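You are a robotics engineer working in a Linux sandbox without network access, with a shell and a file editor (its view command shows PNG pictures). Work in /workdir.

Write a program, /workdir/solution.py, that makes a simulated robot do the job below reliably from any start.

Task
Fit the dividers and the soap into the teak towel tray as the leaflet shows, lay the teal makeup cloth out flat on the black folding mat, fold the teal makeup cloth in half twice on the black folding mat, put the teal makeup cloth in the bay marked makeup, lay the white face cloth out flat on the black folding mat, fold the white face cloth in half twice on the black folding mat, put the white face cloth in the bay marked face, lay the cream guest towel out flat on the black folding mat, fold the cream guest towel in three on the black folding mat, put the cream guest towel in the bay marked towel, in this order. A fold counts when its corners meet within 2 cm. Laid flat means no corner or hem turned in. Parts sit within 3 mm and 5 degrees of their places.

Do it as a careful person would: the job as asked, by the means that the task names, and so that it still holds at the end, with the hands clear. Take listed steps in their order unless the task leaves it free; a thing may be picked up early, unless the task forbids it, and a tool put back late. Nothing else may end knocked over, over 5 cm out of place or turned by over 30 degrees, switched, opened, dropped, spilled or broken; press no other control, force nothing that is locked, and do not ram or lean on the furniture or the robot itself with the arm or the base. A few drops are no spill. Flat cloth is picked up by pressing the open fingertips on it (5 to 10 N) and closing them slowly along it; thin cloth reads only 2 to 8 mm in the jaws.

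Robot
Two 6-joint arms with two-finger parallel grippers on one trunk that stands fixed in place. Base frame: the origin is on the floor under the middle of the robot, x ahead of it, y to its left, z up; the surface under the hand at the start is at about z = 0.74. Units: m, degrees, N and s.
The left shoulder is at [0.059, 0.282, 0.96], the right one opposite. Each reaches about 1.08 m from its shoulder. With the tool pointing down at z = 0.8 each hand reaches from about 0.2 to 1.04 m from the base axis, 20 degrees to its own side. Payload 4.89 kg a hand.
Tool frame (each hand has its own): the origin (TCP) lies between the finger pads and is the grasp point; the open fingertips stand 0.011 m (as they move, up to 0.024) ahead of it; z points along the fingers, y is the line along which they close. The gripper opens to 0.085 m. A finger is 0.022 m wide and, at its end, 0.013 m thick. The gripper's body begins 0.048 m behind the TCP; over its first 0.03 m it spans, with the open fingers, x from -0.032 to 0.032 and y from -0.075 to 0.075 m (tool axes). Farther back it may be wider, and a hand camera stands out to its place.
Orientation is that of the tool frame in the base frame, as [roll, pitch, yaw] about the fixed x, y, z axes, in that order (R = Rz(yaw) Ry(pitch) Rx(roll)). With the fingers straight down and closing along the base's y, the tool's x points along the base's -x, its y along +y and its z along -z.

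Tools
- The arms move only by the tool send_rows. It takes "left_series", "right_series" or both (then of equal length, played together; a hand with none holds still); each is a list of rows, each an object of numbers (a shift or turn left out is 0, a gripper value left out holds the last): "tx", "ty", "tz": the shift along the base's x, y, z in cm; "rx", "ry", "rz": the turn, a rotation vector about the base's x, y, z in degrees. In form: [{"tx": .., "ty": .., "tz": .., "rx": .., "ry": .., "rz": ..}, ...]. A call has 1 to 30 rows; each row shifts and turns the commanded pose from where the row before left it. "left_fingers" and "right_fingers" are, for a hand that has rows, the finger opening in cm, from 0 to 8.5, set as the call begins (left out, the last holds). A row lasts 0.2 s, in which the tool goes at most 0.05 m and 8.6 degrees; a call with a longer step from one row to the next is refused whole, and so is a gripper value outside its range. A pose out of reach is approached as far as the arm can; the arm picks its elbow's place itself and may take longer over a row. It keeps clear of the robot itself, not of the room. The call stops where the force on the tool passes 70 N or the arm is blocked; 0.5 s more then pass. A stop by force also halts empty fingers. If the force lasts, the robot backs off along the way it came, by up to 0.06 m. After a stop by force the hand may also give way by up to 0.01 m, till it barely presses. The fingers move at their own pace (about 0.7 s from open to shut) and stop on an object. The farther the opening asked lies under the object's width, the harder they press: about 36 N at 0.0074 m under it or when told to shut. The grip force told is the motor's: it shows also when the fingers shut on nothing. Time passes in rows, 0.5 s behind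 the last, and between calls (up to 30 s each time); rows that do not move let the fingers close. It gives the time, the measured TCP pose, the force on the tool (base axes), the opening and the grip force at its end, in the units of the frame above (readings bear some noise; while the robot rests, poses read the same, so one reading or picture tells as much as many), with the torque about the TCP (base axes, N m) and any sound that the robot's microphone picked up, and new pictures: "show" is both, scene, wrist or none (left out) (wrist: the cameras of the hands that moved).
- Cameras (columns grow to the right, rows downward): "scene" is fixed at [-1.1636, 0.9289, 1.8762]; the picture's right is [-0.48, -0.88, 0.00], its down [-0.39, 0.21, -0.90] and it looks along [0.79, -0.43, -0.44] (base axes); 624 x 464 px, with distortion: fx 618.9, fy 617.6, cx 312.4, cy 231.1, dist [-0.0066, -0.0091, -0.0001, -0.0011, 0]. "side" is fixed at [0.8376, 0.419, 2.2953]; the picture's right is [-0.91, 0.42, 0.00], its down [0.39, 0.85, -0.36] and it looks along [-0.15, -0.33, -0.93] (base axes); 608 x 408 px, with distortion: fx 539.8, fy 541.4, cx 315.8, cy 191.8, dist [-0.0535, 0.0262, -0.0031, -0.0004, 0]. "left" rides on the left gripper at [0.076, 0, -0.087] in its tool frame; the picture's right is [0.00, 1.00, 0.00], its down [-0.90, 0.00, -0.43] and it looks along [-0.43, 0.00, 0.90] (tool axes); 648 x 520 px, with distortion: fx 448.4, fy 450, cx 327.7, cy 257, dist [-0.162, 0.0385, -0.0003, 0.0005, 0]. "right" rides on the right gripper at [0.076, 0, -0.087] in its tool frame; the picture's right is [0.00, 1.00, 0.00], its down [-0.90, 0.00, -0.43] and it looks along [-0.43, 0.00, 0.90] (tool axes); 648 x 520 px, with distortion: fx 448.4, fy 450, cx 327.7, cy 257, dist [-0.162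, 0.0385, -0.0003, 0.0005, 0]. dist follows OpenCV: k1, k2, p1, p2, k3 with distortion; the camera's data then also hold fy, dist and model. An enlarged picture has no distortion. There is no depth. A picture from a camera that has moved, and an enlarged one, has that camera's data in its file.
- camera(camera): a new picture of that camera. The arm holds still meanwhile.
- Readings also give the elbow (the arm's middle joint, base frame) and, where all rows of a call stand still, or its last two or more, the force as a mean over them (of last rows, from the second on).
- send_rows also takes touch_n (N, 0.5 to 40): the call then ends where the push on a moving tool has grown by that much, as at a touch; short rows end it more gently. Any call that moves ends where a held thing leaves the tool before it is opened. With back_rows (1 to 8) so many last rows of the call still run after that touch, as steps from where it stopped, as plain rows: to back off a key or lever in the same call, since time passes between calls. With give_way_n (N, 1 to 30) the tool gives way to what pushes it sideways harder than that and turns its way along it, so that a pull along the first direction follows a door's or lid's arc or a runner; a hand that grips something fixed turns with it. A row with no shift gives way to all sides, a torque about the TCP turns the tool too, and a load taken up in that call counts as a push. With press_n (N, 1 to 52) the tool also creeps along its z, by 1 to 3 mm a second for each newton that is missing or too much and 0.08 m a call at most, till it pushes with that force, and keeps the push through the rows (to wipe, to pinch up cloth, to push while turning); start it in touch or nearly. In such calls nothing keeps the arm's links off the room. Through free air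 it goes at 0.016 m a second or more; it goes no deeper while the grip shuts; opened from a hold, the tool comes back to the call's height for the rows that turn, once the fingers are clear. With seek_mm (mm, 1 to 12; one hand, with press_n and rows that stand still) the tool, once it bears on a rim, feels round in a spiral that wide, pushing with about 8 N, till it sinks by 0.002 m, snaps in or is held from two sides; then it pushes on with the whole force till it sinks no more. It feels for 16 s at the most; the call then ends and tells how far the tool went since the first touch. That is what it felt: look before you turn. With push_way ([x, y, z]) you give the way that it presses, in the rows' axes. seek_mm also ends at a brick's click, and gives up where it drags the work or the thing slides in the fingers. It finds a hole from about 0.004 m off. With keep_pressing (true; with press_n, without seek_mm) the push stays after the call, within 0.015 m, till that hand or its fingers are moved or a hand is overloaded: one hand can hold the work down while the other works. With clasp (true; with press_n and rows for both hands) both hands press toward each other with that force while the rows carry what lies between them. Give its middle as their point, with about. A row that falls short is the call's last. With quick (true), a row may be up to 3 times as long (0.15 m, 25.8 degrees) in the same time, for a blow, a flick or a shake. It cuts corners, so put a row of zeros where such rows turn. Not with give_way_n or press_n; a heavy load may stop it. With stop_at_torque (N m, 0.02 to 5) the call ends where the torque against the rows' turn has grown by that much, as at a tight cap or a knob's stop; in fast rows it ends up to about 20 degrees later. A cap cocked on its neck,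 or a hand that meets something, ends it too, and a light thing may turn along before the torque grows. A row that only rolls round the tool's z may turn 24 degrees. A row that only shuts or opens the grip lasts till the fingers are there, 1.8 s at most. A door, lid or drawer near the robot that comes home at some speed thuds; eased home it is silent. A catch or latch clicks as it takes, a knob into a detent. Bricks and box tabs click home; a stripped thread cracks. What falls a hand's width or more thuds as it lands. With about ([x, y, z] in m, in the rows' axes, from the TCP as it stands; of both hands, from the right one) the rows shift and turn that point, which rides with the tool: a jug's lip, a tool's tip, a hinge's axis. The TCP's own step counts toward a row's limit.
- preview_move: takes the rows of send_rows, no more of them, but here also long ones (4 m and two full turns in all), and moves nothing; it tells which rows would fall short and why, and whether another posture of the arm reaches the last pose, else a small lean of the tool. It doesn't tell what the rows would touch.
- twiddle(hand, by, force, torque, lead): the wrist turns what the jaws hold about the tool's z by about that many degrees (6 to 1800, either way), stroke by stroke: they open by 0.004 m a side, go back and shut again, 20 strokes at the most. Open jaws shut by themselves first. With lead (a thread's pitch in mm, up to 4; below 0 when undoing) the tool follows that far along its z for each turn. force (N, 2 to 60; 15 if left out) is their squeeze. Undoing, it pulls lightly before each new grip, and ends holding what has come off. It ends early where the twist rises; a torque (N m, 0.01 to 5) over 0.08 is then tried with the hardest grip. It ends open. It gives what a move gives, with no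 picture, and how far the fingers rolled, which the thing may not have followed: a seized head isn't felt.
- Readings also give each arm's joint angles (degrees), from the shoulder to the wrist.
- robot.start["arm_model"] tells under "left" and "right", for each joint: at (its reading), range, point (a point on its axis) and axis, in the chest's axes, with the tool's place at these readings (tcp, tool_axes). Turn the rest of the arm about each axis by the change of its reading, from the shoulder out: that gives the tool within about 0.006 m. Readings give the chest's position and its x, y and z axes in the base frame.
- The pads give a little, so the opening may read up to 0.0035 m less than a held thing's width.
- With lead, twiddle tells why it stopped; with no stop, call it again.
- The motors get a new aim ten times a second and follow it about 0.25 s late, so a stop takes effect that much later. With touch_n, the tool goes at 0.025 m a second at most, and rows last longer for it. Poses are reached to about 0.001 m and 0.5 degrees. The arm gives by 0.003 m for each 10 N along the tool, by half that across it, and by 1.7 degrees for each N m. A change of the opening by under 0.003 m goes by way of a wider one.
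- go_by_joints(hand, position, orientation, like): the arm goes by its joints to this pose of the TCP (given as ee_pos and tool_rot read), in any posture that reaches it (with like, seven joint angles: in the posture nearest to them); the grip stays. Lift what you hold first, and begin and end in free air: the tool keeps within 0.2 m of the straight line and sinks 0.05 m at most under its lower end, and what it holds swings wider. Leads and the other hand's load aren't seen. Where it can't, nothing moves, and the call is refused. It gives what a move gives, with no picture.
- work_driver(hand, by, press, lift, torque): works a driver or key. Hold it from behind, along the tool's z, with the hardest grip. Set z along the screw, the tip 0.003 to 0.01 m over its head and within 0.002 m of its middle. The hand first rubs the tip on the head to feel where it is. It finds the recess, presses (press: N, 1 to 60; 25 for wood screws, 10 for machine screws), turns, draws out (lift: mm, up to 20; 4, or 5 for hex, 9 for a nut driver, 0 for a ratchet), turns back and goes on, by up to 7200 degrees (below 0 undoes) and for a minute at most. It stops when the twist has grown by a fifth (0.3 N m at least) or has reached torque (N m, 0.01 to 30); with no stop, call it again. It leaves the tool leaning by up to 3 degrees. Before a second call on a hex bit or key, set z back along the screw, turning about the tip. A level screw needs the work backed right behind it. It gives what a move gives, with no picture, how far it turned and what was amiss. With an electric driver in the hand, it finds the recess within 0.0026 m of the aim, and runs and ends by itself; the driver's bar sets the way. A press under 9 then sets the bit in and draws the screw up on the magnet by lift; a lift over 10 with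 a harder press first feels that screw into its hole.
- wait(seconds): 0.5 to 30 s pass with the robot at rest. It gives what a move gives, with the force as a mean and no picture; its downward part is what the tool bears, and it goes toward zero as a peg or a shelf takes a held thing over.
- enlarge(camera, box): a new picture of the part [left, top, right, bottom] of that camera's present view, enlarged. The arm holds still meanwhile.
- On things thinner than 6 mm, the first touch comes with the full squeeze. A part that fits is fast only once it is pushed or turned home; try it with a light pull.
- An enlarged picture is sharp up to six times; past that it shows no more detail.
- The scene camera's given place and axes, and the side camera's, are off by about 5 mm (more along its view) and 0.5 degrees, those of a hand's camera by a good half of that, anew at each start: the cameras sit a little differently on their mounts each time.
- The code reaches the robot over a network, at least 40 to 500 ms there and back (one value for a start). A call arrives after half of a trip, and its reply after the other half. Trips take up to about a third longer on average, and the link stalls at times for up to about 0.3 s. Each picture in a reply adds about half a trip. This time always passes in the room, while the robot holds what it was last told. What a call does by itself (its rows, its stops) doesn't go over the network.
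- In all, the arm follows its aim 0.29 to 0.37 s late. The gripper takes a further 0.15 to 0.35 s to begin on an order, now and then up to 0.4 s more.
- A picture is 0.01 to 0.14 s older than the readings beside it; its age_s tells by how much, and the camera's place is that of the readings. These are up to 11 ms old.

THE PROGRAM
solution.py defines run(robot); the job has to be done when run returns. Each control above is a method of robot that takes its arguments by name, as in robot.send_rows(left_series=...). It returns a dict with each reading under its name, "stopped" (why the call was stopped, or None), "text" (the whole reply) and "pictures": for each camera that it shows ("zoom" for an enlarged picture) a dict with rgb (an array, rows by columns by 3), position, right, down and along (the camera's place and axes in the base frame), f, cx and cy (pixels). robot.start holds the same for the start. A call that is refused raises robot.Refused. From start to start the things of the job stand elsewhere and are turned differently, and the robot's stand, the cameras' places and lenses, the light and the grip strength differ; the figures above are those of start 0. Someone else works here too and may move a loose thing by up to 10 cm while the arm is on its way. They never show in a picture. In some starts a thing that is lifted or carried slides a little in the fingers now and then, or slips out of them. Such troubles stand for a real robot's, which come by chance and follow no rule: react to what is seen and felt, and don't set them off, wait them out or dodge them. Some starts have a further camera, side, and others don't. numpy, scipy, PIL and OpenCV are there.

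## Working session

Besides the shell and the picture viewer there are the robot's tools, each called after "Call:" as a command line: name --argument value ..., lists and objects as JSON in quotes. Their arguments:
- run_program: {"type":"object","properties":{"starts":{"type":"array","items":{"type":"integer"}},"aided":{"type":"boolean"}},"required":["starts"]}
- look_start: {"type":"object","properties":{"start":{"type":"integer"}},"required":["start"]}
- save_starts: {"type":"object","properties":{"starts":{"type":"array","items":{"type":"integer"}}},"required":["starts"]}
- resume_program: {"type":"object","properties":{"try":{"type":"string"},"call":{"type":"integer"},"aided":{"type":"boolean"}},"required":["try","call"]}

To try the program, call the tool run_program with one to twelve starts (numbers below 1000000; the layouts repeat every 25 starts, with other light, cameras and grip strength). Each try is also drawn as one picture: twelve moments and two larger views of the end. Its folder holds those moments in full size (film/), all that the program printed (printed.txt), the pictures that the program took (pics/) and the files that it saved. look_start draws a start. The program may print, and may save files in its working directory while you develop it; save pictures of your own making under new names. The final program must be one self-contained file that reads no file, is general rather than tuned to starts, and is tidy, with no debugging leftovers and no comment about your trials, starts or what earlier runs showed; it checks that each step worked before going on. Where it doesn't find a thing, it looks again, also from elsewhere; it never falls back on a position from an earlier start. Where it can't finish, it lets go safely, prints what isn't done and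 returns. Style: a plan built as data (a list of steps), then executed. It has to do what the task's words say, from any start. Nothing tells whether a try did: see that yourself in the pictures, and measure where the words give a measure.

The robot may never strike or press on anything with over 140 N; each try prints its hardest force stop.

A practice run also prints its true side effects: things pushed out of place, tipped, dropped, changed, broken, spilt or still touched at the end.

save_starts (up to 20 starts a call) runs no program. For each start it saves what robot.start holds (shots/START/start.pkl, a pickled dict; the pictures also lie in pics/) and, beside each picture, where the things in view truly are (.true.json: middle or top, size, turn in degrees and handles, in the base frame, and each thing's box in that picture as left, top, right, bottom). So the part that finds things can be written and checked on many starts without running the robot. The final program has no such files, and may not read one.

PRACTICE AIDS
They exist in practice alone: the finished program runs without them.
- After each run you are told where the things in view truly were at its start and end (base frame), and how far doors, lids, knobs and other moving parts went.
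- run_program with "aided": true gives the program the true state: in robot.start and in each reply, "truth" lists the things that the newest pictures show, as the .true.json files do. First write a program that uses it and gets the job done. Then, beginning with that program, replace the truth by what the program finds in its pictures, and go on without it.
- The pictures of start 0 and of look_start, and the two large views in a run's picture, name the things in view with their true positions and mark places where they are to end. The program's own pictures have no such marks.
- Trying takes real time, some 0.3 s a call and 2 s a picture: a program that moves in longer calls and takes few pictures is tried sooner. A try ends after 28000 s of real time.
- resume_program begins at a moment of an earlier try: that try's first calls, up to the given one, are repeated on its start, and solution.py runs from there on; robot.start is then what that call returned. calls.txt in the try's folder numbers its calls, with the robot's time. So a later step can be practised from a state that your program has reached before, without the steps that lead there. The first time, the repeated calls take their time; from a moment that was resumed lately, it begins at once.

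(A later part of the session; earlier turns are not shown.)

```bash
cd /workdir; cat dev/p2_vision.py dev/p3_eyes.py
```

```text
# ---------------------------------------------------------------- seeing

TABLE = 0.74

# Hand-camera pixels that the open fingers and the gripper cover, as parts of the picture's size.
GRIPPER_SHADOW = [[(0, 0.76), (0.10, 0.68), (0.19, 0.58), (0.29, 0.58), (0.30, 0.72), (0.24, 0.96), (0, 1)],
                  [(1, 0.76), (0.91, 0.68), (0.82, 0.58), (0.72, 0.58), (0.70, 0.72), (0.77, 0.96), (1, 1)],
                  [(0, 0.95), (1, 0.95), (1, 1), (0, 1)]]


class View:
    """One picture with its camera. Colours are (brightness, red, blue) logs against the table's."""

    def __init__(self, picture, mount=np.zeros(6)):
        self.rgb = picture["rgb"]
        self.told = (np.array(picture["position"], float),
                     Rotation.from_matrix([picture["right"], picture["down"], picture["along"]]))
        self.place, self.axes = self.camera(mount)
        self.focal = np.array([picture["f"], picture.get("fy", picture["f"])], float)
        self.centre = np.array([picture["cx"], picture["cy"]], float)
        self.dist = np.array(picture.get("dist", np.zeros(5)), float)
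        self.size = np.array(self.rgb.shape[1::-1])
        hidden = np.zeros(self.rgb.shape[:2], np.uint8)
        for outline in GRIPPER_SHADOW:
            cv2.fillPoly(hidden, [(np.array(outline) * self.size).astype(np.int32)], 1)
        self.clear = hidden == 0
        smooth = log_colours(cv2.GaussianBlur(self.rgb.astype(np.float32), (0, 0), 3))[self.clear]
        smooth = smooth[smooth[:, 0] > np.log(35)]
        table = np.median(smooth[smooth[:, 2] >= np.quantile(smooth[:, 2], 0.85)], axis=0)
        table = np.median(smooth[np.abs(smooth - table)[:, 1:].max(1) < 0.045], axis=0)
        self.colour = log_colours(cv2.GaussianBlur(self.rgb.astype(np.float32), (0, 0), 0.7)) - table

    def camera(self, mount):
        """The camera's place and axes, corrected by a shift and a turn on its mount."""
        place, turn = self.told
        return place + turn.inv().apply(mount[:3]), (Rotation.from_rotvec(mount[3:]) * turn).as_matrix()

    def pixels(self, points):
        local = (np.asarray(points, float) - self.place) @ self.axes.T
        x, y = np.moveaxis(local[..., :2] / np.maximum(local[..., 2:], 1e-3), -1, 0)
        k1, k2, p1, p2, k3 = self.dist
        r = np.minimum(x * x + y * y, 2.0)
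        gain = 1 + r * (k1 + r * (k2 + r * k3))
        bent = np.stack([x * gain + 2 * p1 * x * y + p2 * (r + 2 * x * x),
                         y * gain + p1 * (r + 2 * y * y) + 2 * p2 * x * y], -1)
        return bent * self.focal + self.centre

    def sample(self, points):
        """Colours at a grid of points in space, and whether each is in clear view."""
        uv = self.pixels(points).astype(np.float32)
        colour = cv2.remap(self.colour, uv, None, cv2.INTER_LINEAR)
        return colour, cv2.remap(self.clear.astype(np.uint8), uv, None, cv2.INTER_NEAREST) > 0

    def edges(self, points, outward, contrast, reach):
        """Where the contrast falls most steeply near each point: which points have such an edge, and its rays."""
        steps = np.linspace(-reach - 0.002, reach + 0.002, 2 * int((reach + 0.002) / 0.00025) + 1)
        lines = points[:, None] + steps[:, None] * outward[:, None]
        shade = cv2.remap(self.rgb.astype(np.float32) @ np.float32(contrast), self.pixels(lines).astype(np.float32),
                          None, cv2.INTER_CUBIC)
        pixel = np.linalg.norm(points.mean(0) - self.place) / self.focal[0]
        fall = -ndimage.gaussian_filter1d(shade, max(2, 0.9 * pixel / 0.00025), axis=1, order=1)
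        best = 6 + fall[:, 6:-6].argmax(1)
        before, peak, after = (fall[np.arange(len(points)), best + k] for k in (-1, 0, 1))
        offset = steps[best] + 0.00025 * np.clip((after - before) / (4 * peak - 2 * before - 2 * after + 1e-9), -1, 1)
        good = self.sample(lines)[1].all(1) & (peak * pixel / 0.00025 > 3.5) & (peak >= np.maximum(before, after))
        return good, ((points + offset[:, None] * outward - self.place) @ self.axes.T)[good]


def log_colours(rgb):
    r, g, b = np.moveaxis(np.log(rgb + 2), -1, 0)
    return np.stack([g, r - g, b - g], -1)


class Chart:
    """A view redrawn from straight above on a level plane: rows run along x, columns along y."""

    def __init__(self, view, middle, half, z, cell=0.001):
        self.cell = cell
        self.origin = np.asarray(middle, float) - half
        rows, columns = (2 * np.asarray(half) / cell).astype(int)
        self.xy = self.origin + cell * np.moveaxis(np.mgrid[:rows, :columns], 0, -1)
        colour, self.seen = view.sample(np.dstack([self.xy, np.full((rows, columns), z)]))
        self.light, self.red, self.blue = np.moveaxis(colour, -1, 0)

    def box(self, middle, half, yaw=0.0):
        d = self.xy - middle
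        return (np.abs(d @ way(yaw)) < half[0]) & (np.abs(d @ way(yaw + 90)) < half[1])

    def blobs(self, mask, least, trim=0.003, bridge=0.003):
        """The mask's filled patches of at least that area, the largest first."""
        mask = (mask & self.seen).astype(np.uint8)
        for operation, size in ((cv2.MORPH_OPEN, trim), (cv2.MORPH_CLOSE, bridge)):
            n = int(size / self.cell) | 1
            mask = cv2.morphologyEx(mask, operation, cv2.getStructuringElement(cv2.MORPH_ELLIPSE, (n, n)))
        contours = cv2.findContours(mask, cv2.RETR_EXTERNAL, cv2.CHAIN_APPROX_NONE)[0]
        found = [Blob(self, c) for c in contours if cv2.contourArea(c) * self.cell ** 2 > least]
        return sorted(found, key=lambda blob: -blob.area)


class Blob:
    """A patch on a chart; its outline runs anticlockwise as seen from above."""

    def __init__(self, chart, contour):
        self.chart = chart
        self.mask = cv2.drawContours(np.zeros(chart.seen.shape, np.uint8), [contour], -1, 1, -1) > 0
        self.area = self.mask.sum() * chart.cell ** 2
        self.middle = chart.xy[self.mask].mean(0)
        points = chart.origin + chart.cell * contour[:, 0, ::-1]
        if cv2.contourArea(points.astype(np.float32), True) < 0:
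            points = points[::-1]
        points = ndimage.gaussian_filter1d(points, 1.0, axis=0, mode="wrap")
        ring = np.vstack([points, points[:1]])
        walked = np.append(0, np.cumsum(np.linalg.norm(np.diff(ring, axis=0), axis=1)))
        marks = np.arange(0, walked[-1], 0.001)
        self.outline = np.stack([np.interp(marks, walked, ring[:, k]) for k in (0, 1)], -1)
        self.whole = not (self.mask & ~ndimage.binary_erosion(chart.seen, iterations=3)).any()

    def covers(self, xy):
        i, j = np.round((xy - self.chart.origin) / self.chart.cell).astype(int)
        return 0 <= i < self.mask.shape[0] and 0 <= j < self.mask.shape[1] and self.mask[i, j]

    def exit(self, start, direction):
        """The last point of the outline on a line through the start."""
        near = self.outline[np.abs((self.outline - start) @ across(direction)) < 0.004]
        return start + direction * ((near - start) @ direction).max(initial=0)

    def rectangle(self):
        """Corners of the tightest rectangle round the patch, anticlockwise."""
        corners = cv2.boxPoints(cv2.minAreaRect((1000 * self.outline).astype(np.float32))) / 1000
        return corners.astype(float)[np.argsort([heading(c - corners.mean(0)) for c in corners])]


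def is_wood(c):
    return (c.red > 0.17) & (c.red - c.blue > 0.47)


def is_teal(c):
    return (c.red < -0.06) & (c.red + c.blue < -0.2)


def is_pale(c):
    return (c.red > 0.07) & (c.red < 0.36) & (c.blue < -0.08) & (c.light - 1.5 * c.blue > 0.25)


def is_white(c):
    cream = is_pale(c) & (cv2.GaussianBlur(c.blue, (0, 0), 2) < -0.25)
    cream = ndimage.binary_opening(cream, iterations=4)
    return is_pale(c) & ~ndimage.binary_dilation(cream, iterations=4)


def is_cream(c):
    return is_pale(c) & (c.blue > -0.6)


class Corner:
    """A bend in an outline: its point and angle, and how far the outline runs straight from it."""

    def __init__(self, outline, index):
        self.index = index
        self.point = outline[index]
        self.reach = [straight_run(outline, index, s) for s in (1, -1)]
        lines = []
        for s, run in zip((1, -1), self.reach):
            points = outline[(index + s * np.arange(5, np.clip(run - 8, 16, 45))) % len(outline)]
            along = np.linalg.svd(points - points.mean(0))[2][0]
            lines.append((points.mean(0), along * np.sign(along @ (points[-1] - points[0]))))
        (a, u), (b, v) = lines
        self.angle = np.degrees(np.arccos(np.clip(u @ v, -1, 1)))
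        self.inward = unit(u + v)
        meet = a + u * ((b - a) @ across(v)) / (u @ across(v) or 1e-9)
        self.blunt = np.linalg.norm(meet - self.point)
        if self.blunt < 0.008:
            self.point = meet


def straight_run(outline, index, step, slack=0.005):
    """How many millimetres the outline keeps straight from one of its points."""
    points = outline[(index + step * np.arange(min(450, len(outline) // 2))) % len(outline)] - outline[index]
    for run in range(12, len(points), 2):
        if np.abs(points[:run] @ across(unit(points[run]))).max() > slack + 0.012 * 0.001 * run:
            return run
    return len(points)


def corners_of(blob, span=16):
    """The outward bends of a patch's outline, in order."""
    p = blob.outline
    ahead, behind = np.roll(p, -span, 0) - p, np.roll(p, span, 0) - p
    angle = np.degrees(np.arctan2(ahead[:, 0] * behind[:, 1] - ahead[:, 1] * behind[:, 0],
                                  (ahead * behind).sum(1))) % 360
    sharpest = ndimage.minimum_filter1d(angle, 2 * span - 5, mode="wrap")
    return [Corner(p, i) for i in np.flatnonzero((angle == sharpest) & (angle < 150))]



class Box:
    """An upright box: its middle and turn on the table, its half sizes and the heights of its foot and top."""

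    def __init__(self, middle, yaw, half, foot, top):
        self.middle, self.yaw, self.half, self.foot, self.top = np.array(middle, float), yaw, np.array(half), foot, top
        self.support = 0.0

    def at(self, along, aside=0.0):
        return self.middle + along * way(self.yaw) + aside * way(self.yaw + 90)

    def silhouette(self, eye):
        """Points on the outline that the box shows to a camera, and the side that each belongs to."""
        points, sides = [], []
        for side in range(4):
            out, reach, span = way(self.yaw + 90 * side), self.half[side % 2], self.half[1 - side % 2]
            z = self.foot if (eye[:2] - self.middle) @ out > reach else self.top
            for t in np.linspace(-1, 1, max(8, int(span / 0.003))) * (0.95 * span - 0.0015):
                points.append([*(self.middle + reach * out + t * across(out)), z])
                sides.append(side)
        return np.array(points), np.array(sides)

    def fit(self, views, contrast, reaches=(0.01, 0.004, 0.002), mounts=None):
        """Moves the box onto the edges that the views show.

        With mounts, one for each view, these are corrected too. Sets support: the part of the outline found."""
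        free = [] if mounts is None else list({id(m): m for m in mounts}.values())
        for reach in reaches:
            found, total = [], 0
            for view in views:
                points, sides = self.silhouette(view.place)
                outward = np.c_[way(self.yaw + 90 * sides).T, np.zeros(len(sides))]
                good, rays = view.edges(points, outward, contrast, reach)
                found.append((rays, points[good, 2], sides[good]))
                total += view.sample(points[None])[1].sum()

            def misses(values):
                for k, mount in enumerate(free):
                    mount[:] = values[3 + 6 * k:9 + 6 * k] / 1000
                gaps = [(values[:3] - guess[:3]) / 100, values[3:] / 10]
                for k, (view, (rays, z, sides)) in enumerate(zip(views, found)):
                    if free:
                        view.place, view.axes = view.camera(mounts[k])
                    sight = rays @ view.axes
                    xy = view.place[:2] + sight[:, :2] * ((z - view.place[2]) / sight[:, 2])[:, None]
                    out = way(values[2] + 90 * sides).T
                    gaps.append(((1000 * xy - values[:2]) * out).sum(1) - 1000 * self.half[sides % 2])
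                return np.concatenate(gaps)

            guess = np.concatenate([1000 * self.middle, [self.yaw], *(1000 * m for m in free)])
            values = optimize.least_squares(misses, guess, loss="cauchy", f_scale=200 * reach, max_nfev=40).x
            self.gaps = misses(values)[len(values):]
            self.middle, self.yaw = values[:2] / 1000, values[2]
        self.support = (np.abs(self.gaps) < 1.2).sum() / max(total, 1)
        sides = np.concatenate([sides for _, _, sides in found])
        for side in (0, 1):
            ahead, behind = (self.gaps[sides == side + k] for k in (0, 2))
            if min(len(ahead), len(behind)) > 2:
                self.middle += way(self.yaw + 90 * side) * (np.median(ahead) - np.median(behind)) / 2000
        return self


def best_place(chart, pattern, yaws, allowed=True):
    """Where a pattern suits the chart best: its score, middle and turn.

    The pattern lists masks, each with the half sizes of the rectangle it should fill and of a hole in that."""
    size = int(max(np.linalg.norm(outer) for _, outer, _ in pattern) / chart.cell) + 1
    xy = chart.cell * np.moveaxis(np.mgrid[-size:size + 1, -size:size + 1], 0, -1)
    best = (-1.0, None, None)
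    for yaw in yaws:
        local = np.abs(xy @ np.array([way(yaw), way(yaw + 90)]).T)
        score = 0
        for mask, outer, hole in pattern:
            part = np.float32((local < outer).all(-1) & ~(local < hole).all(-1))
            score += cv2.filter2D(np.float32(mask & chart.seen), -1, part / part.sum(), borderType=cv2.BORDER_CONSTANT)
        score = ndimage.uniform_filter(score, 3) * allowed / len(pattern)
        index = np.unravel_index(score.argmax(), score.shape)
        if score[index] > best[0]:
            best = (float(score[index]), chart.xy[index], float(yaw))
    return best


def ringed(mask, half, gap=0.0):
    """The pattern of a rectangle of that mask with none of it round about."""
    return [(mask, half, 0), (~mask, np.add(half, gap + 0.01), np.add(half, gap))]


def is_mat(c):
    return (c.light < 0.05) & (np.abs(c.red - 0.12) < 0.07) & (np.abs(c.blue + 0.1) < 0.07)


MAT = 0.743
MAT_HALF = np.array([0.145, 0.19])
DARK_ON_BLUE = (0, -0.4, -0.6)
WOOD_ON_BLUE = (0.6, 0, -0.6)


def lookout(hand, target, distance, yaw=0.0, z=TABLE):
    """The pose in reach from which the clear part of the hand's picture shows the target most steeply."""
    sight = np.array([-0.25, 0, 0.968])
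    out = unit(np.asarray(target) - shoulder(hand)[:2])
    for tilt in range(0, 60, 2):
        q = pose((0, 0), 0, yaw, tilt * out - 14.5 * way(yaw))
        turn = rotation_of(q)
        q[:3] = np.append(target, z) - turn.apply(distance * sight + LENS - (0, 0, TIP))
        if arm_stretch(hand, q) < ARM_LENGTH - 0.01:
            break
    return q


class Eyes:
    """The two hand cameras, and the mat by which they are calibrated."""

    def __init__(self, arms):
        self.arms = arms
        self.mounts = {h: np.zeros(6) for h in HANDS}
        self.mat = np.array([0.6, 0.0])

    def parked(self, hand, *busy):
        """A pose beside the mat and beside the places where the other hand will be busy."""
        aside = max(SIDE[hand] * xy[1] for xy in (self.mat, *busy)) + 0.42
        return pose((max(self.mat[0] - 0.2, 0.4), SIDE[hand] * min(aside, 0.75)), 1.02, -60 * SIDE[hand])

    def take(self, hand):
        return View(self.arms.call("camera", camera=hand)["pictures"][hand], self.mounts[hand])

    def view(self, hand, target, distance, yaw=0.0, z=TABLE):
        self.arms.travel({hand: lookout(hand, target, distance, yaw, z), OTHER[hand]: self.parked(OTHER[hand], target)},
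                         fingers={hand: WIDE})
        return self.take(hand)

    def find_mat(self):
        targets = [(0.55, 0.0), (0.6, -0.25), (0.6, 0.3)]
        for _ in range(7):
            target = targets.pop(0)
            targets.append(target)
            chart = Chart(self.view("left" if target[1] > -0.02 else "right", target, 0.62), target, (0.36, 0.52), MAT, 0.003)
            score, middle, yaw = best_place(chart, ringed(is_mat(chart), MAT_HALF), range(-12, 13, 3))
            note("mat", score, middle, yaw)
            if score > 0.7 and chart.seen[chart.box(middle, MAT_HALF + 0.02, yaw)].all():
                return Box(middle, yaw, MAT_HALF, TABLE, MAT)
            if score > 0.55 and np.linalg.norm(middle - target) > 0.02:
                targets.insert(0, middle - (0.02, 0))
        raise Trouble("the mat is not in sight")

    def calibrate(self):
        """Finds the mat, and from several views of its edges how each camera sits on its hand."""
        mat = self.find_mat()
        self.mat = mat.middle
        shots = [(h, self.mat + (-0.03, aside * SIDE[h]), distance, yaw * SIDE[h]) for h in HANDS
                 for aside, distance, yaw in ((-0.09, 0.48, 35), (0.13, 0.40, -15), (0.14, 0.46, -100))]
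        views = [self.view(*shot) for shot in shots]
        mat.fit(views, DARK_ON_BLUE, (0.016, 0.006, 0.003, 0.002), [self.mounts[shot[0]] for shot in shots])
        note("calibrated", mat.middle, mat.yaw, mat.support, np.median(np.abs(mat.gaps)), [1000 * m for m in self.mounts.values()])
        if mat.support < 0.5:
            raise Trouble("the mat's edges don't agree between the views")
        self.mat = mat.middle
```

```bash
cd /workdir; cat solution.py; cat dev/dbg.py dev/core.py dev/looks.py; cat /tmp/fk2.py; cat dev/fake.py
```

```text
import sys,os; sys.path.insert(0,'/workdir/dev')
import core,dbg,truth,numpy as np,itertools
from core import *
STARTS=[0,1,2,3,4,6,7,9,14,17,18,19]
G=[dict(w=0.032,depth=0.014,tilt=0),dict(w=0.032,depth=0.012,tilt=1.5),dict(w=0.026,depth=0.019,tilt=0),dict(w=0.022,depth=0.009,tilt=2)]
VS=[dict(G[i%4],g=i%4,rel=['drop','high','sweep'][i%3],inset=[0.014,0.028][(i//4+i//12)%2]) for i in range(24)]
# name, tilt, opening, press, stepwise
P=[('A',0,.04,7,0),('B',2,.04,7,0),('C',4,.04,7,0),('D',2,.06,7,0),('E',2.5,.04,20,0),('F',8,.04,7,0),('M',2.5,.04,7,1),('N',0,.04,7,1),('H',0,.06,30,0),('O',1,.06,20,0),('Q',2.5,.04,3,0)]
def measure(blob):
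    r=blob.rectangle(); p=blob.outline
    q=np.array([p[np.argmax(p@(unit(r[i]-r[i-1])+unit(r[i]-r[(i+1)%4])))] for i in range(4)])
    return 'area',round(blob.area*1e4),'sides',np.round(1000*np.linalg.norm(q-np.roll(q,1,0),axis=1)),'diag',np.round(1000*np.linalg.norm(q[:2]-q[2:],axis=1))
def run(robot):
    spy=dbg.Spy(robot); dbg.hook(core,spy); n=STARTS.index(dbg.layout())
    def main():
        a=Arms(spy); e=Eyes(a); e.calibrate(); w=ClothWork(a,e)
        cloth,at=[(TEAL,(-0.04,0.33)),(WHITE,(0.17,0.39)),(CREAM,(0.27,0.13))][n%3]
        target=e.mat+at; k=0; best=0
        for step in range(20):
            try:
                blob=w.look(cloth,target); target=None; dbg.TAG[0]='v'
                full=blob.area/cloth.size.prod(); spy.say('STATE',w.last,round(getattr(w,'length',0),3),round(full,2),*measure(blob))
                w.stalls=0 if full>best+0.04 or full>0.85 else w.stalls+1; best=full if w.stalls==0 or w.last=='drag' else best
                if (k>=3 and full>0.92) or spy.t>280: break
                V=w.unfold(cloth,blob,lambda:VS[(7*n+k)%24]); dbg.TAG[0]=w.last
                if w.last=='whole': k+=1; dbg.TAG[0]=f"g{V['g']}{V['rel']}{int(V['inset']*1000)}"
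            except Trouble as t: spy.say('TROUBLE',t); dbg.TAG[0]='fail'; a.clear_away()
        dbg.TAG[0]='fold'
        w.fold_across(cloth,blob)
        for i in range(4):
          try:
            blob=w.look(cloth,None,0.42); dbg.TAG[0]='after'
            name,tilt,op,press,steps=P[(4*n+i)%len(P)]
            h='left' if e.mat[1]>0.0 else 'right'; s=SIDE[h]
            out=[np.array([0,-s]),np.array([0,s]),np.array([1,0]),np.array([1,0])][i]
            base=blob.middle+(0,[0,0,-0.045,0.045][i])
            edge=blob.exit(base,out); xy=edge-out*(op/2-0.004) if name!='H' else edge-out*0.05
            q=pose(xy,MAT,0 if i<2 else -90*s,-tilt*out)
            spy.say('PROBE',name,xy)
            a.travel({h:shifted(q,z=0.06),OTHER[h]:leaned(OTHER[h],pose(e.mat+(-0.03,-0.33*s),0.87,90*s,(0,35*s)))},fingers={h:op})
            a.go({h:shifted(q,z=0.007)},speed=0.1); a.stay([h],5,press_n=press); spy.say('torque',a.reading[h+'_torque'])
            if steps:
                for g in (0.03,0.02,0.01): a.go({h:shifted(a.aim[h],-out*0.005)},speed=0.01,press_n=press,fingers={h:g})
            a.stay([h],4,press_n=press,fingers={h:0}); a.stay([h],fingers={h:0})
            tag=f"{name}_w{a.width(h)*1000:.1f}"; print(tag,end=' ')
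            q=a.aim[h].copy()
            try: a.go({h:shifted(q,-0.015*out,0.05)},speed=0.08)
            except Trouble as t: tag+='lost'
            spy.save(spy.camera(camera=OTHER[h])['pictures'][OTHER[h]]['rgb'],'O'+tag); spy.save(spy.camera(camera=h)['pictures'][h]['rgb'],'S'+tag)
            a.go({h:shifted(q,0.01*out,0.012)},speed=0.08); w.let_go([h],op)
          except Trouble as t: spy.say('TROUBLE',t); a.clear_away()
        w.look(cloth,None,0.42)
    dbg.guarded(spy,main)
"""dev-only logging and pictures"""
import time, pickle, os, sys, numpy as np, cv2, json
from PIL import Image
def build(parts=None):
    import glob
    src=''.join(open(f).read() for f in sorted(glob.glob('/workdir/dev/p[0-9]*_*.py')))
    return src
def load(f):
    if f.endswith('.pkl'): return pickle.load(open(f,'rb'))
    p=json.load(open(f[:-4]+'.json')); p={k:(np.array(v) if isinstance(v,list) else v) for k,v in p.items()}
    p['rgb']=np.array(Image.open(f).convert('RGB')); return p
def chart_rgb(c):
    g=c.light+4.7; im=np.exp(np.stack([g+c.red-0.16,g,g+c.blue+0.16],-1)); im[~c.seen]=0
    return np.ascontiguousarray(np.clip(im,0,255).astype(np.uint8))
def px(c,xy): return tuple(int(v) for v in np.round((np.asarray(xy)[:2]-c.origin)/c.cell)[::-1])
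class Spy:
    def __init__(s,robot):
        s._r=robot; s.start=robot.start; s.Refused=robot.Refused; s.n=0; s.f=open('log.txt','w'); s.truth={}; s.k=0; s.t=0
        s._t(robot.start); s.t0=time.time()
    def _t(s,r):
        for t in r.get('truth') or []: s.truth[t['name']]=t
    def say(s,*a):
        with np.printoptions(precision=3,suppress=True,linewidth=200): print('#',*a,file=s.f,flush=True)
    def save(s,im,tag):
        s.k+=1; Image.fromarray(im).save(f'd{s.k:03d}_c{s.n}_{tag}.jpg',quality=88)
    def __getattr__(s,name):
        def f(**k):
            t=time.time(); r=getattr(s._r,name)(**k); s.n+=1; s._t(r)
            if 'time_s' in r and 'left_ee_pos' in r:
                s.t=r['time_s']
                hs=[h for h in('left','right') if h+'_series' in k or k.get('hand')==h]
                note=' '.join(l for l in r['text'].split('\n') if not l.startswith(('time_s','left','right','chest','head')))
                if 'as much as was asked' in note: note='TOUCH'
                o={a:b for a,b in k.items() if 'series' not in a}
                print(s.n,f"t={r['time_s']} ({time.time()-t:.0f})",len(k.get('left_series',k.get('right_series',[]))),o or '',*[f"{h[0].upper()} {r[h+'_ee_pos']} {[round(v) for v in r[h+'_tool_rot']]} F{r[h+'_force']} w{r[h+'_grip_width']} g{r[h+'_grasp_force']}".replace(', ',',') for h in hs],note[:300],file=s.f,flush=True)
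            else: print(s.n,name,k if name!='preview_move' else r['text'],file=s.f,flush=True)
            return r
        return f
TAG=['v']
def hook(core,spy):
    core.note=spy.say
    def draw(c,b,cloth=None,marks=(),tag=None):
        spy.save(render(core,c,b,cloth,marks),tag or TAG[0])
    core.draw=draw
def render(core,c,b,cloth=None,marks=()):
    im=chart_rgb(c)
    if b is not None:
        cv2.polylines(im,[np.array([px(c,p) for p in b.outline])],True,(255,0,0),1)
        if cloth is not None:
            for k in core.corners_of(b):
                cv2.putText(im,f'{k.angle:.0f}',px(c,k.point),0,0.5,(255,255,0),1)
            for h in core.hems_of(b,cloth)[:1]: cv2.line(im,px(c,h.start),px(c,h.end),(0,255,0) if h.whole else (0,128,255),2)
    for m in marks: cv2.circle(im,px(c,m),4,(255,0,255),-1)
    return im

def guarded(spy,f):
    import traceback
    try: f()
    except Exception as e:
        spy.say('EXC',traceback.format_exc()); print('EXC',repr(e)[:200])
def keep(name,views):
    pickle.dump([(v.rgb,v.told,v.place,v.axes,v.focal,v.centre,v.dist) for v in views],open(name+'.pkl','wb'))
def views(core,f):
    out=[]
    for rgb,told,place,axes,focal,centre,dist in pickle.load(open(f,'rb')):
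        v=core.View(dict(rgb=rgb,position=place,right=axes[0],down=axes[1],along=axes[2],f=focal[0],fy=focal[1],cx=centre[0],cy=centre[1],dist=dist)); out.append(v)
    return out
def layout():
    return int(os.getcwd().split('start')[-1].split('_')[0])
def count():
    n=int(open('/tmp/counter').read()); open('/tmp/counter','w').write(str(n+1)); return n
import dbg
exec(compile(dbg.build(),'core_src','exec'))
"""offline: the calibrated views of a run, in order: (call, hand, View), and the mat"""
import glob,re,os,numpy as np,dbg,core
def views(d):
    log=open(d+'/log.txt').read()
    m=re.search(r'# calibrated (.*)',log).group(1)
    nums=[float(x) for x in re.findall(r'-?\d+\.?\d*(?:e-?\d+)?',m)]
    mat=np.array(nums[:2]); mounts={'left':np.array(nums[5:11])/1000,'right':np.array(nums[11:17])/1000}
    pics=sorted(glob.glob(d+'/pics/*.png'),key=lambda f:(int(os.path.basename(f).split('_')[0]),f)); pics=[p for p in pics if not os.path.basename(p).startswith('000')]
    out={}; i=0
    for l in log.split('\n'):
        w=l.split()
        if len(w)>1 and w[1]=='camera':
            h='left' if "'left'" in l else 'right'; assert h in pics[i],(l,pics[i]); out[int(w[0])]=(pics[i],mounts[h]); i+=1
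        elif "'show': 'wrist'" in l: i+=(' L [' in l)+(' R [' in l)
    return mat,out
def view(v): return core.View(dbg.load(v[0]),v[1])
def blob(d,call,cloth,z=0.745):
    mat,vs=views(d); c=core.Chart(view(vs[call]),mat,(0.24,0.36),z)
    room=(c.xy[...,1]>mat[1]-0.21)&(c.xy[...,0]>mat[0]-0.19)
    return min(c.blobs(cloth.colour(c)&room,0.005),key=lambda b:np.linalg.norm(b.middle-mat))
import sys,os; sys.path[:0]=['/workdir/dev','/workdir']
import fake,solution,core,dbg,glob,numpy as np,truth
s=dbg.layout(); m=np.array(truth.things(s).get('black folding mat',{'top':[.545,.03]})['top'][:2])
def cal(e): e.mat=m
core.Eyes.calibrate=cal
import cv2
rng=np.random.default_rng(s)
def look(w,cloth,target=None,distance=0.5):
    t=w.mat if target is None else target
    w.arms.travel({'left':core.lookout('left',t,distance),'right':w.eyes.parked('right')})
    c=core.Chart.__new__(core.Chart); c.cell=0.001; c.origin=t-(0.24,0.36); c.xy=c.origin+0.001*np.moveaxis(np.mgrid[:480,:720],0,-1); c.seen=np.ones((480,720),bool)
    return c.blobs(c.box(t+rng.normal(0,0.01,2),cloth.size/2,rng.choice([0,0,2,-3,20,45])),0.004)[0]
core.ClothWork.look=look
r=fake.Fake(s); o=r.send_rows; r.send_rows=lambda **k: dict(o(**k),stopped=None)
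r.camera=lambda camera: dict(pictures={camera:dict(rgb=np.zeros((9,9,3),np.uint8))},stopped=None,text=""); solution.run(r)
"""kinematic stand-in to catch Python errors before a real try"""
import pickle,numpy as np,glob,dbg,json
from scipy.spatial.transform import Rotation as R
class Fake:
    class Refused(Exception): pass
    def __init__(s,st,pics=()):
        s.start=pickle.load(open(f'/workdir/shots/{st}/start.pkl','rb')); s.s={k:v for k,v in s.start.items() if k!='pictures'}
        s.start['truth']=[t for f in glob.glob(f'/workdir/shots/{st}/pics/*.true.json') for t in json.load(open(f))['things']]
        s.pics=list(pics); s.i=0; s.s['text']=''
    def send_rows(s,**k):
        for h in('left','right'):
            rows=k.get(h+'_series',[]); assert len(rows)<=30
            p=np.array(s.s[h+'_ee_pos']); Q=R.from_euler('xyz',s.s[h+'_tool_rot'],degrees=True)
            for r in rows:
                t=np.array([r['tx'],r['ty'],r['tz']])/100; w=np.array([r['rx'],r['ry'],r['rz']])
                assert np.linalg.norm(t)<=0.05*(3 if k.get('quick') else 1) and np.linalg.norm(w)<=8.6*(3 if k.get('quick') else 1),(t,w)
                p=p+t; Q=R.from_rotvec(w,degrees=True)*Q
            if h+'_fingers' in k: assert rows; s.s[h+'_grip_width']=max(k[h+'_fingers']/100,0.002)
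            s.s[h+'_ee_pos']=p.round(4).tolist(); s.s[h+'_tool_rot']=Q.as_euler('xyz',degrees=True).tolist()
        s.s['time_s']=round(s.s['time_s']+0.8+0.2*len(k.get('left_series',k.get('right_series'))),1)
        return dict(s.s,stopped='as much as was asked' if 'touch_n' in k else None)
    def camera(s,camera):
        p=dbg.load(s.pics[s.i%len(s.pics)]); s.i+=1
        return dict(pictures={camera:p},stopped=None,text='')
```

```bash
cd /workdir; cat dev/p4_parts.py; cat tools/crop.py tools/summ.py tools/last.sh
```

```text
# ---------------------------------------------------------------- the tray and its parts

TRAY_HALF = np.array([0.187, 0.163])
TRAY_FLOOR, TRAY_RIM = 0.746, 0.792
GREEN_ON_WHITE = (-1, 0, 0)


class Part:
    """A part's size, and its place and turn in the tray as the leaflet shows them."""

    def __init__(self, name, size, seat, turn):
        self.name, self.seat, self.turn = name, seat, turn
        self.length, self.width, self.height = size
        self.place = None

    def last_seen(self, tray):
        return tray.at(*self.usual) if self.place is None else self.place

    def free_holds(self, box):
        return self.holds


class Divider(Part):
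    depth, play, push, usual = 0.021, 0.012, 12, (0.26, 0.03)

    def __init__(self, name, length, seat, turn, ribbed):
        super().__init__(name, (length, 0.006, 0.046), seat, turn)
        self.ribbed = ribbed
        self.holds = [(along, twist, 0.006) for along in ((-0.023, 0.023, -0.06, 0.06) if ribbed else (0, -0.02, 0.02))
                      for twist in (0, 180)]

    def spot(self, view, around, tray):
        chart = Chart(view, around, (0.2, 0.32), TABLE + 0.026, 0.002)
        outside = ~chart.box(tray.middle, TRAY_HALF + 0.01, tray.yaw)
        score, middle, yaw = best_place(chart, ringed(is_wood(chart), (self.length / 2, 0.003), 0.012),
                                        np.arange(0, 180, 0.7 / self.length), outside)
        return score, Box(middle, yaw, (self.length / 2, self.width / 2), TABLE + 0.003, TABLE + 0.003 + self.height)

    def close_look(self, box):
        return box.middle, 0.2 + 0.4 * self.length, wrap(box.yaw + 90, 180)

    def measure(self, box, view):
        stands = [Box(box.middle, box.yaw, box.half, z, z + self.height) for z in (TABLE, TABLE + 0.0045)]
        box = min((b.fit([view], WOOD_ON_BLUE, (0.014, 0.006, 0.004, 0.004)) for b in stands),
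                  key=lambda b: np.minimum(np.abs(b.gaps), 2).mean())
        if self.ribbed:
            woodness = []
            for side in (1, -1):
                z = box.foot if side * (view.place[:2] - box.middle) @ way(box.yaw + 90) > 0.003 else box.top - 0.004
                ribs = [[[*box.at(along, side * 0.0065), z] for along in (-0.006, -0.005, 0.005, 0.006)]]
                woodness.append((view.sample(np.array(ribs))[0] @ (0, 1, -1)).mean())
            note("ribs", woodness)
            box.yaw += 180 * (woodness[1] > woodness[0])
        return box


class Soap(Part):
    depth, play, push, usual, ribbed = 0.023, 0.013, 6, (0.2, 0.3), False
    holds = [(0, 90, 0.072), (0, -90, 0.072), (0, 0, 0.046), (0, 180, 0.046)]

    def spot(self, view, around, tray, half=(0.24, 0.32), z=TABLE):
        chart = Chart(view, around, half, z + self.height, 0.0015)
        green = ndimage.binary_closing((chart.red < 0) & (chart.blue < -0.14), iterations=2)
        score, middle, yaw = best_place(chart, [(green, (0.036, 0.008), 0), (is_pale(chart), (0.034, 0.02), (1, 0.012))],
                                        range(0, 180, 5))
        return score, Box(middle, yaw, (0.036, 0.0098), z + self.height, z + self.height)

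    def close_look(self, box):
        return box.middle, 0.26, 0

    def measure(self, box, view):
        score, box = self.spot(view, box.middle, None, (0.15, 0.15), box.top - self.height)
        box.fit([view], GREEN_ON_WHITE, (0.003, 0.002))
        box.support *= score > 0.75
        return box


LONG = Divider("long divider", 0.357, (0, -0.006), 0, True)
SHORT = Divider("short divider", 0.157, (0, 0.076), 90, False)
SOAP = Soap("soap", (0.072, 0.046, 0.03), (-0.150, -0.096), 90)


class Grip:
    """How a hand holds a part: turned how far against it, how far off its middle and leaning how far along the pads."""

    def __init__(self, part, hand, along, twist, width, lean):
        self.part, self.hand, self.along, self.twist, self.width, self.lean = part, hand, along, twist, width, lean
        self.depth = part.depth

    def pose(self, middle, top, yaw, tilt=0.0, askew=0.0):
        """The hand's pose for a place of the part's top; tilt lifts its front end, askew leans across the pads."""
        tool = wrap(yaw + self.twist)
        z = top - self.depth + self.along * np.radians(tilt)
        xy = middle + (self.along + self.depth * np.radians(tilt)) * way(tool)
        return pose(xy, z, tool, (self.lean + tilt) * way(tool) + askew * way(tool + 90))

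    def correct(self, meant, reached):
        miss = reached - meant
        self.along += miss[:2] @ way(meant[3])
        self.lean += miss[4:] @ way(meant[3])
        self.depth -= miss[2]

    def reaches(self, *place, **lean):
        q = self.pose(*place, **lean)
        return in_reach(self.hand, q, 0.811) and in_reach(self.hand, shifted(q, z=0.025), 0.813)


class TrayWork:
    """Fits the dividers and the soap into the tray."""

    def __init__(self, arms, eyes):
        self.arms, self.eyes = arms, eyes
        self.tray = None

    def find_tray(self):
        target = self.eyes.mat + (0.04, -0.38) if self.tray is None else self.tray.middle
        for distance in (0.5, 0.6, 0.5, 0.6):
            view = self.eyes.view("right", target, distance, 0, TRAY_RIM)
            chart = Chart(view, target, (0.34, 0.36), TRAY_RIM, 0.003)
            score, middle, yaw = best_place(chart, ringed(is_wood(chart), TRAY_HALF), range(-21, 22, 3))
            tray = Box(middle, yaw, TRAY_HALF, TABLE, TRAY_RIM).fit([view], WOOD_ON_BLUE)
            note("tray", score, tray.middle, tray.yaw, tray.support)
            if score > 0.6 and tray.support > 0.6 and np.linalg.norm(tray.middle - target) < 0.03:
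                self.tray = tray
                return
            target = middle
        raise Trouble("the tray is not in sight")

    def find(self, part):
        """Searches the table for the part, then measures it from close by."""
        areas = [self.tray.at(0.26, 0.03), self.eyes.mat + (0.2, -0.08), self.eyes.mat, self.tray.at(0.2, -0.25)]
        for around in sorted(areas, key=lambda a: np.linalg.norm(a - part.last_seen(self.tray))):
            hand = "right" if around[1] < 0.1 else "left"
            score, box = part.spot(self.eyes.view(hand, around, 0.52), around, self.tray)
            note("spot", part.name, score, box.middle, box.yaw)
            if score > 0.8:
                box = part.measure(box, self.eyes.view(hand, *part.close_look(box), box.top))
                note("found", part.name, box.middle, box.yaw, box.top, box.support)
                if box.support > 0.4:
                    return box
        raise Trouble(f"the {part.name} is not in sight")

    def goal(self, part, grip):
        """The part's middle, top and turn when it is home; a part without ribs may go in either way round."""
        turns = [self.tray.yaw + part.turn + half for half in ((0,) if part.ribbed else (0, 180))]
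        yaw = min(turns, key=lambda turn: abs(wrap(turn + grip.twist + 10 * SIDE[grip.hand])))
        return self.tray.at(*part.seat), TRAY_FLOOR + part.height, yaw

    def choose_grip(self, part, box):
        """The plainest grip in reach, how far askew it must begin, and whether it also serves in the tray."""
        options = [(2.5 * abs(askew) + 0.4 * abs(lean) + 80 * abs(hold[0]) + 40 * (hold[2] < part.holds[0][2])
                    + abs(wrap(box.yaw + hold[1] - 15)) / 30 + 3 * (hand == "left"), Grip(part, hand, *hold, lean), askew)
                   for hand in HANDS for hold in part.free_holds(box) for lean in range(-20, 21, 4)
                   for askew in range(-12, 13, 2)]
        best = None
        for cost, grip, askew in sorted(options, key=lambda option: option[0]):
            if best and cost > best[0] + 12:
                break
            if grip.reaches(box.middle, box.top, box.yaw, askew=askew):
                middle, top, yaw = self.goal(part, grip)
                if grip.width == part.holds[0][2] and grip.reaches(middle, top + 0.05, yaw):
                    return grip, askew, True
                best = best or (cost, grip, askew)
        if not best:
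            raise Trouble(f"the {part.name} is out of reach")
        return best[1], best[2], False

    def pick_up(self, part, box, grip, askew):
        arms, hand = self.arms, grip.hand
        q = grip.pose(box.middle, box.top, box.yaw, askew=askew)
        parked = self.eyes.parked(OTHER[hand], box.middle, self.tray.at(*part.seat))
        arms.travel({hand: leaned(hand, shifted(q, z=0.09)), OTHER[hand]: parked}, fingers={hand: WIDE})
        now = part.measure(box, self.eyes.take(hand))
        note("hover", now.middle, now.yaw, now.support)
        if now.support < 0.3 or np.linalg.norm(now.middle - box.middle) > 0.006:
            raise Trouble(f"the {part.name} has moved")
        axis = rotation_of(q).apply([0, 0, 1])
        arms.go({hand: shifted(q, -0.03 * axis[:2], -0.03 * axis[2])}, fingers={hand: min(WIDE, grip.width + part.play)}, rest=2)
        if arms.go({hand: q}, speed=0.03, touch_n=5):
            raise Trouble(f"the fingers met something beside the {part.name}")
        arms.stay([hand], fingers={hand: 0})
        self.check_hold(part, grip)
        note("grasped", 1000 * (arms.measured(hand) - q)[:3], (arms.measured(hand) - q)[3:])
        grip.correct(q, arms.measured(hand))
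        arms.go({hand: shifted(arms.measured(hand), z=0.025)}, speed=0.04)

    def check_hold(self, part, grip):
        if not -0.0045 < self.arms.width(grip.hand) - grip.width < 0.003:
            raise Trouble(f"the {part.name} is not between the fingers")

    def carry(self, part, grip, middle, yaw):
        """Takes the held part to just above a place, high enough to pass over the tray and the rack."""
        hand = grip.hand
        end = grip.pose(middle, TRAY_RIM + 0.018 + part.height, yaw)
        start = self.arms.aim[hand].copy()
        start[2] = end[2]
        self.arms.go({hand: [leaned(hand, start, length=0.811), leaned(hand, (start + end) / 2, length=0.811), end]}, speed=0.16)
        self.check_hold(part, grip)

    def let_go(self, grip):
        arms, hand = self.arms, grip.hand
        arms.stay([hand], fingers={hand: min(WIDE, grip.width + grip.part.play * 0.7)})
        arms.go({hand: shifted(arms.aim[hand], z=0.035)}, speed=0.08)

    def set_down(self, part, grip):
        """Stands the held part on the mat, from where it can be taken afresh."""
        yaw = min((90, -90), key=lambda turn: abs(wrap(turn + grip.twist + 10 * SIDE[grip.hand])))
        self.carry(part, grip, self.eyes.mat, yaw)
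        q = grip.pose(self.eyes.mat, MAT + part.height, yaw)
        self.arms.go({grip.hand: shifted(q, z=0.02)})
        self.arms.go({grip.hand: shifted(q, z=-0.012)}, speed=0.03, touch_n=6)
        self.let_go(grip)
        part.place = self.eyes.mat

    def insert(self, part, grip):
        """Lowers the held part home. A divider goes in by one end first, which is then set against its wall."""
        arms, hand = self.arms, grip.hand
        middle, top, yaw = self.goal(part, grip)
        home = grip.pose(middle, top, yaw)
        if isinstance(part, Divider):
            end = np.sign(way(home[3]) @ way(self.tray.yaw + 135))
            tilt = -end * np.degrees(0.018 / part.length)
            nudge = 0.0025 * end * way(home[3])
            entered = grip.pose(middle - part.height * np.radians(tilt) * way(home[3]), TRAY_RIM + part.height, yaw, tilt)
            arms.settle(hand, shifted(entered, -nudge, 0.014))
            if arms.go({hand: shifted(entered, -nudge)}, speed=0.025, touch_n=6):
                raise Trouble(f"the {part.name}'s end missed its slot")
            note("entered", 1000 * (arms.measured(hand) - arms.aim[hand])[:3], (arms.measured(hand) - arms.aim[hand])[3:])
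            path = [shifted(entered, nudge), shifted(entered, nudge * 1.01), shifted(home, nudge, 0.032),
                    shifted(home, 0.7 * nudge, -0.01)]
        else:
            arms.go({hand: shifted(home, z=0.028)}, speed=0.1)
            arms.settle(hand, shifted(home, z=0.026))
            path = shifted(home, z=-0.008)
        arms.go({hand: path}, speed=0.025, touch_n=part.push)
        short = arms.aim[hand][2] - home[2]
        note("inserted", part.name, 1000 * (arms.aim[hand] - home)[:3], (arms.aim[hand] - home)[3:])
        if short > 0.01:
            raise Trouble(f"the {part.name} did not go down")

    def press_home(self, part, hand):
        """Presses the part down with shut fingers and tells by their height whether it is seated."""
        arms = self.arms
        q = pose(self.tray.at(*part.seat), TRAY_FLOOR + part.height, arms.aim[hand][3], arms.aim[hand][4:] * 0)
        arms.go({hand: shifted(q, z=0.012)}, speed=0.06, fingers={hand: 0}, rest=3)
        arms.go({hand: shifted(q, z=-0.006)}, speed=0.025, touch_n=10)
        proud = arms.aim[hand][2] - q[2]
        note("pressed", part.name, proud, arms.force(hand))
        arms.go({hand: shifted(q, z=0.05)})
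        return abs(proud) < 0.003

    def soap_in_pocket(self):
        """The soap as it lies in its pocket, seen in one picture with the tray's corner, and its miss."""
        view = self.eyes.view("right", self.tray.at(*SOAP.seat) + (0.01, 0), 0.27, 0, TRAY_RIM)
        self.tray.fit([view], WOOD_ON_BLUE)
        seat, top = self.tray.at(*SOAP.seat), TRAY_FLOOR + SOAP.height
        box = SOAP.measure(Box(seat, 0, (0, 0), top, top), view)
        note("pocket", 1000 * (box.middle - seat), wrap(box.yaw - self.tray.yaw - SOAP.turn, 180), box.support, self.tray.support)
        return box

    def fit(self, part):
        self.find_tray()
        for _ in range(3):
            box = self.find(part)
            grip, askew, direct = self.choose_grip(part, box)
            note("grip", grip.hand, grip.along, grip.twist, grip.lean, askew, direct)
            self.pick_up(part, box, grip, askew)
            if direct:
                break
            self.set_down(part, grip)
        else:
            raise Trouble(f"no grip on the {part.name} will serve in the tray")
        try:
            middle, _, yaw = self.goal(part, grip)
            self.carry(part, grip, middle, yaw)
            self.insert(part, grip)
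        except Trouble:
            self.check_hold(part, grip)
            self.set_down(part, grip)
            raise
        self.let_go(grip)
        if isinstance(part, Divider) and not self.press_home(part, grip.hand):
            raise Trouble(f"the {part.name} is not seated")
        if part is SOAP:
            self.soap_in_pocket()
import sys,glob,os,re
from PIL import Image, ImageDraw
# crop.py RUNPREFIX regex scale cols x0 y0 x1 y1 [starts...]: cropped pictures, packed (ROWS=1: a row per start)
pre,rx,sc,mc=sys.argv[1],sys.argv[2],float(sys.argv[3]),int(sys.argv[4]); box=tuple(map(int,sys.argv[5:9])); st=sys.argv[9:]
S=lambda d:d.split('start')[-1].split('_')[0]
ds=[d for d in sorted(glob.glob(f'/workdir/runs/{pre}_*'),key=lambda d:int(S(d))) if not st or S(d) in st]
rows=[[(d,f) for f in sorted(glob.glob(d+'/d*.jpg')) if re.search(rx,os.path.basename(f))] for d in ds]
if not os.environ.get('ROWS'): rows=[sum(rows,[])]
rows=[r[i:i+mc] for r in rows for i in range(0,len(r),mc)]
w,h=int((box[2]-box[0])*sc),int((box[3]-box[1])*sc)
W=Image.new('RGB',(w*max(map(len,rows)),h*len(rows)))
for r,row in enumerate(rows):
    for i,(d,f) in enumerate(row):
        m=Image.open(f).convert('RGB').crop(box).resize((w,h),Image.LANCZOS); b=os.path.basename(f)[:-4].split('_')
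        ImageDraw.Draw(m).text((3,3),f"s{S(d)} {int(b[0][1:])} "+'_'.join(b[2:]),fill=(255,255,0)); W.paste(m,(i*w,r*h))
W.save(os.environ.get('OUT','/workdir/v/a.png')); print(W.size)
import json,glob,pickle,numpy as np
for s in range(25):
    T={}
    for f in glob.glob(f'shots/{s}/pics/*.true.json'):
        for t in json.load(open(f))['things']:
            T[t['name']]=t
    m=np.array(T['black folding mat']['top']) if 'black folding mat' in T else None
    def r(n):
        if n not in T: return '      -      '
        p=np.array(T[n].get('centre',T[n].get('top')))-m
        return f"{p[0]:+.2f},{p[1]:+.2f}"+(f"/{T[n]['yaw']:.0f}" if 'yaw' in T[n] else '')
    if m is None: print(s,'nomat'); continue
    print(s,m,T['black folding mat']['yaw'],*[r(n) for n in ['teak towel tray','long divider','green bath soap','teal makeup cloth','white face cloth','cream guest towel','leaflet']])
#!/bin/bash
ls -d /workdir/runs/* | sort | tail -${1:-1}
```

View /workdir/start0/pics/000_side.png

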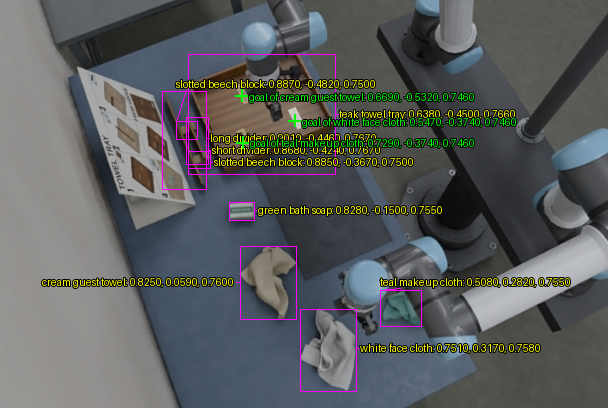

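```bash
cd /workdir; python tools/crop.py 016 'fold' 0.5 6 140 50 620 430; ls runs/016_start0 | head -50; sed -n 1,5p runs/016_start0/log.txt; grep -n "PROBE" -A14 runs/016_start0/log.txt | head -70 | cut -c1-220
```

```text
(1440, 380)
calls.txt
d001_c18_v.jpg
d002_c28_drag.jpg
d003_c38_part.jpg
d004_c48_stretch.jpg
d005_c62_part.jpg
d006_c72_part.jpg
d007_c86_fail.jpg
d008_c96_part.jpg
d009_c105_drag.jpg
d010_c115_part.jpg
film
film.png
log.txt
pics
printed.txt
solution.py
1 t=2.6 (3) 8 {'left_fingers': 8.5} L [0.5748,0.0221,1.2583] [-177,-11,180] F[0.1,-0.1,0.3] w0.0851 g0.1 R [0.3991,-0.4197,1.0429] [-180,0,-120] F[-0.3,0.4,0.3] w0.0856 g0.1 
2 camera {'camera': 'left'}
# mat 0.9644254446029663 [ 0.592 -0.073] 0.0
3 t=7.0 (4) 11 {'right_fingers': 8.5} L [0.4008,0.4229,1.0434] [180,0,120] F[-0.1,-0.8,-0.4] w0.0851 g0.0 R [0.595,-0.0947,1.2607] [177,-11,-180] F[-0.1,-0.3,-0.4] w0.0856 g0.1 
4 camera {'camera': 'right'}
```

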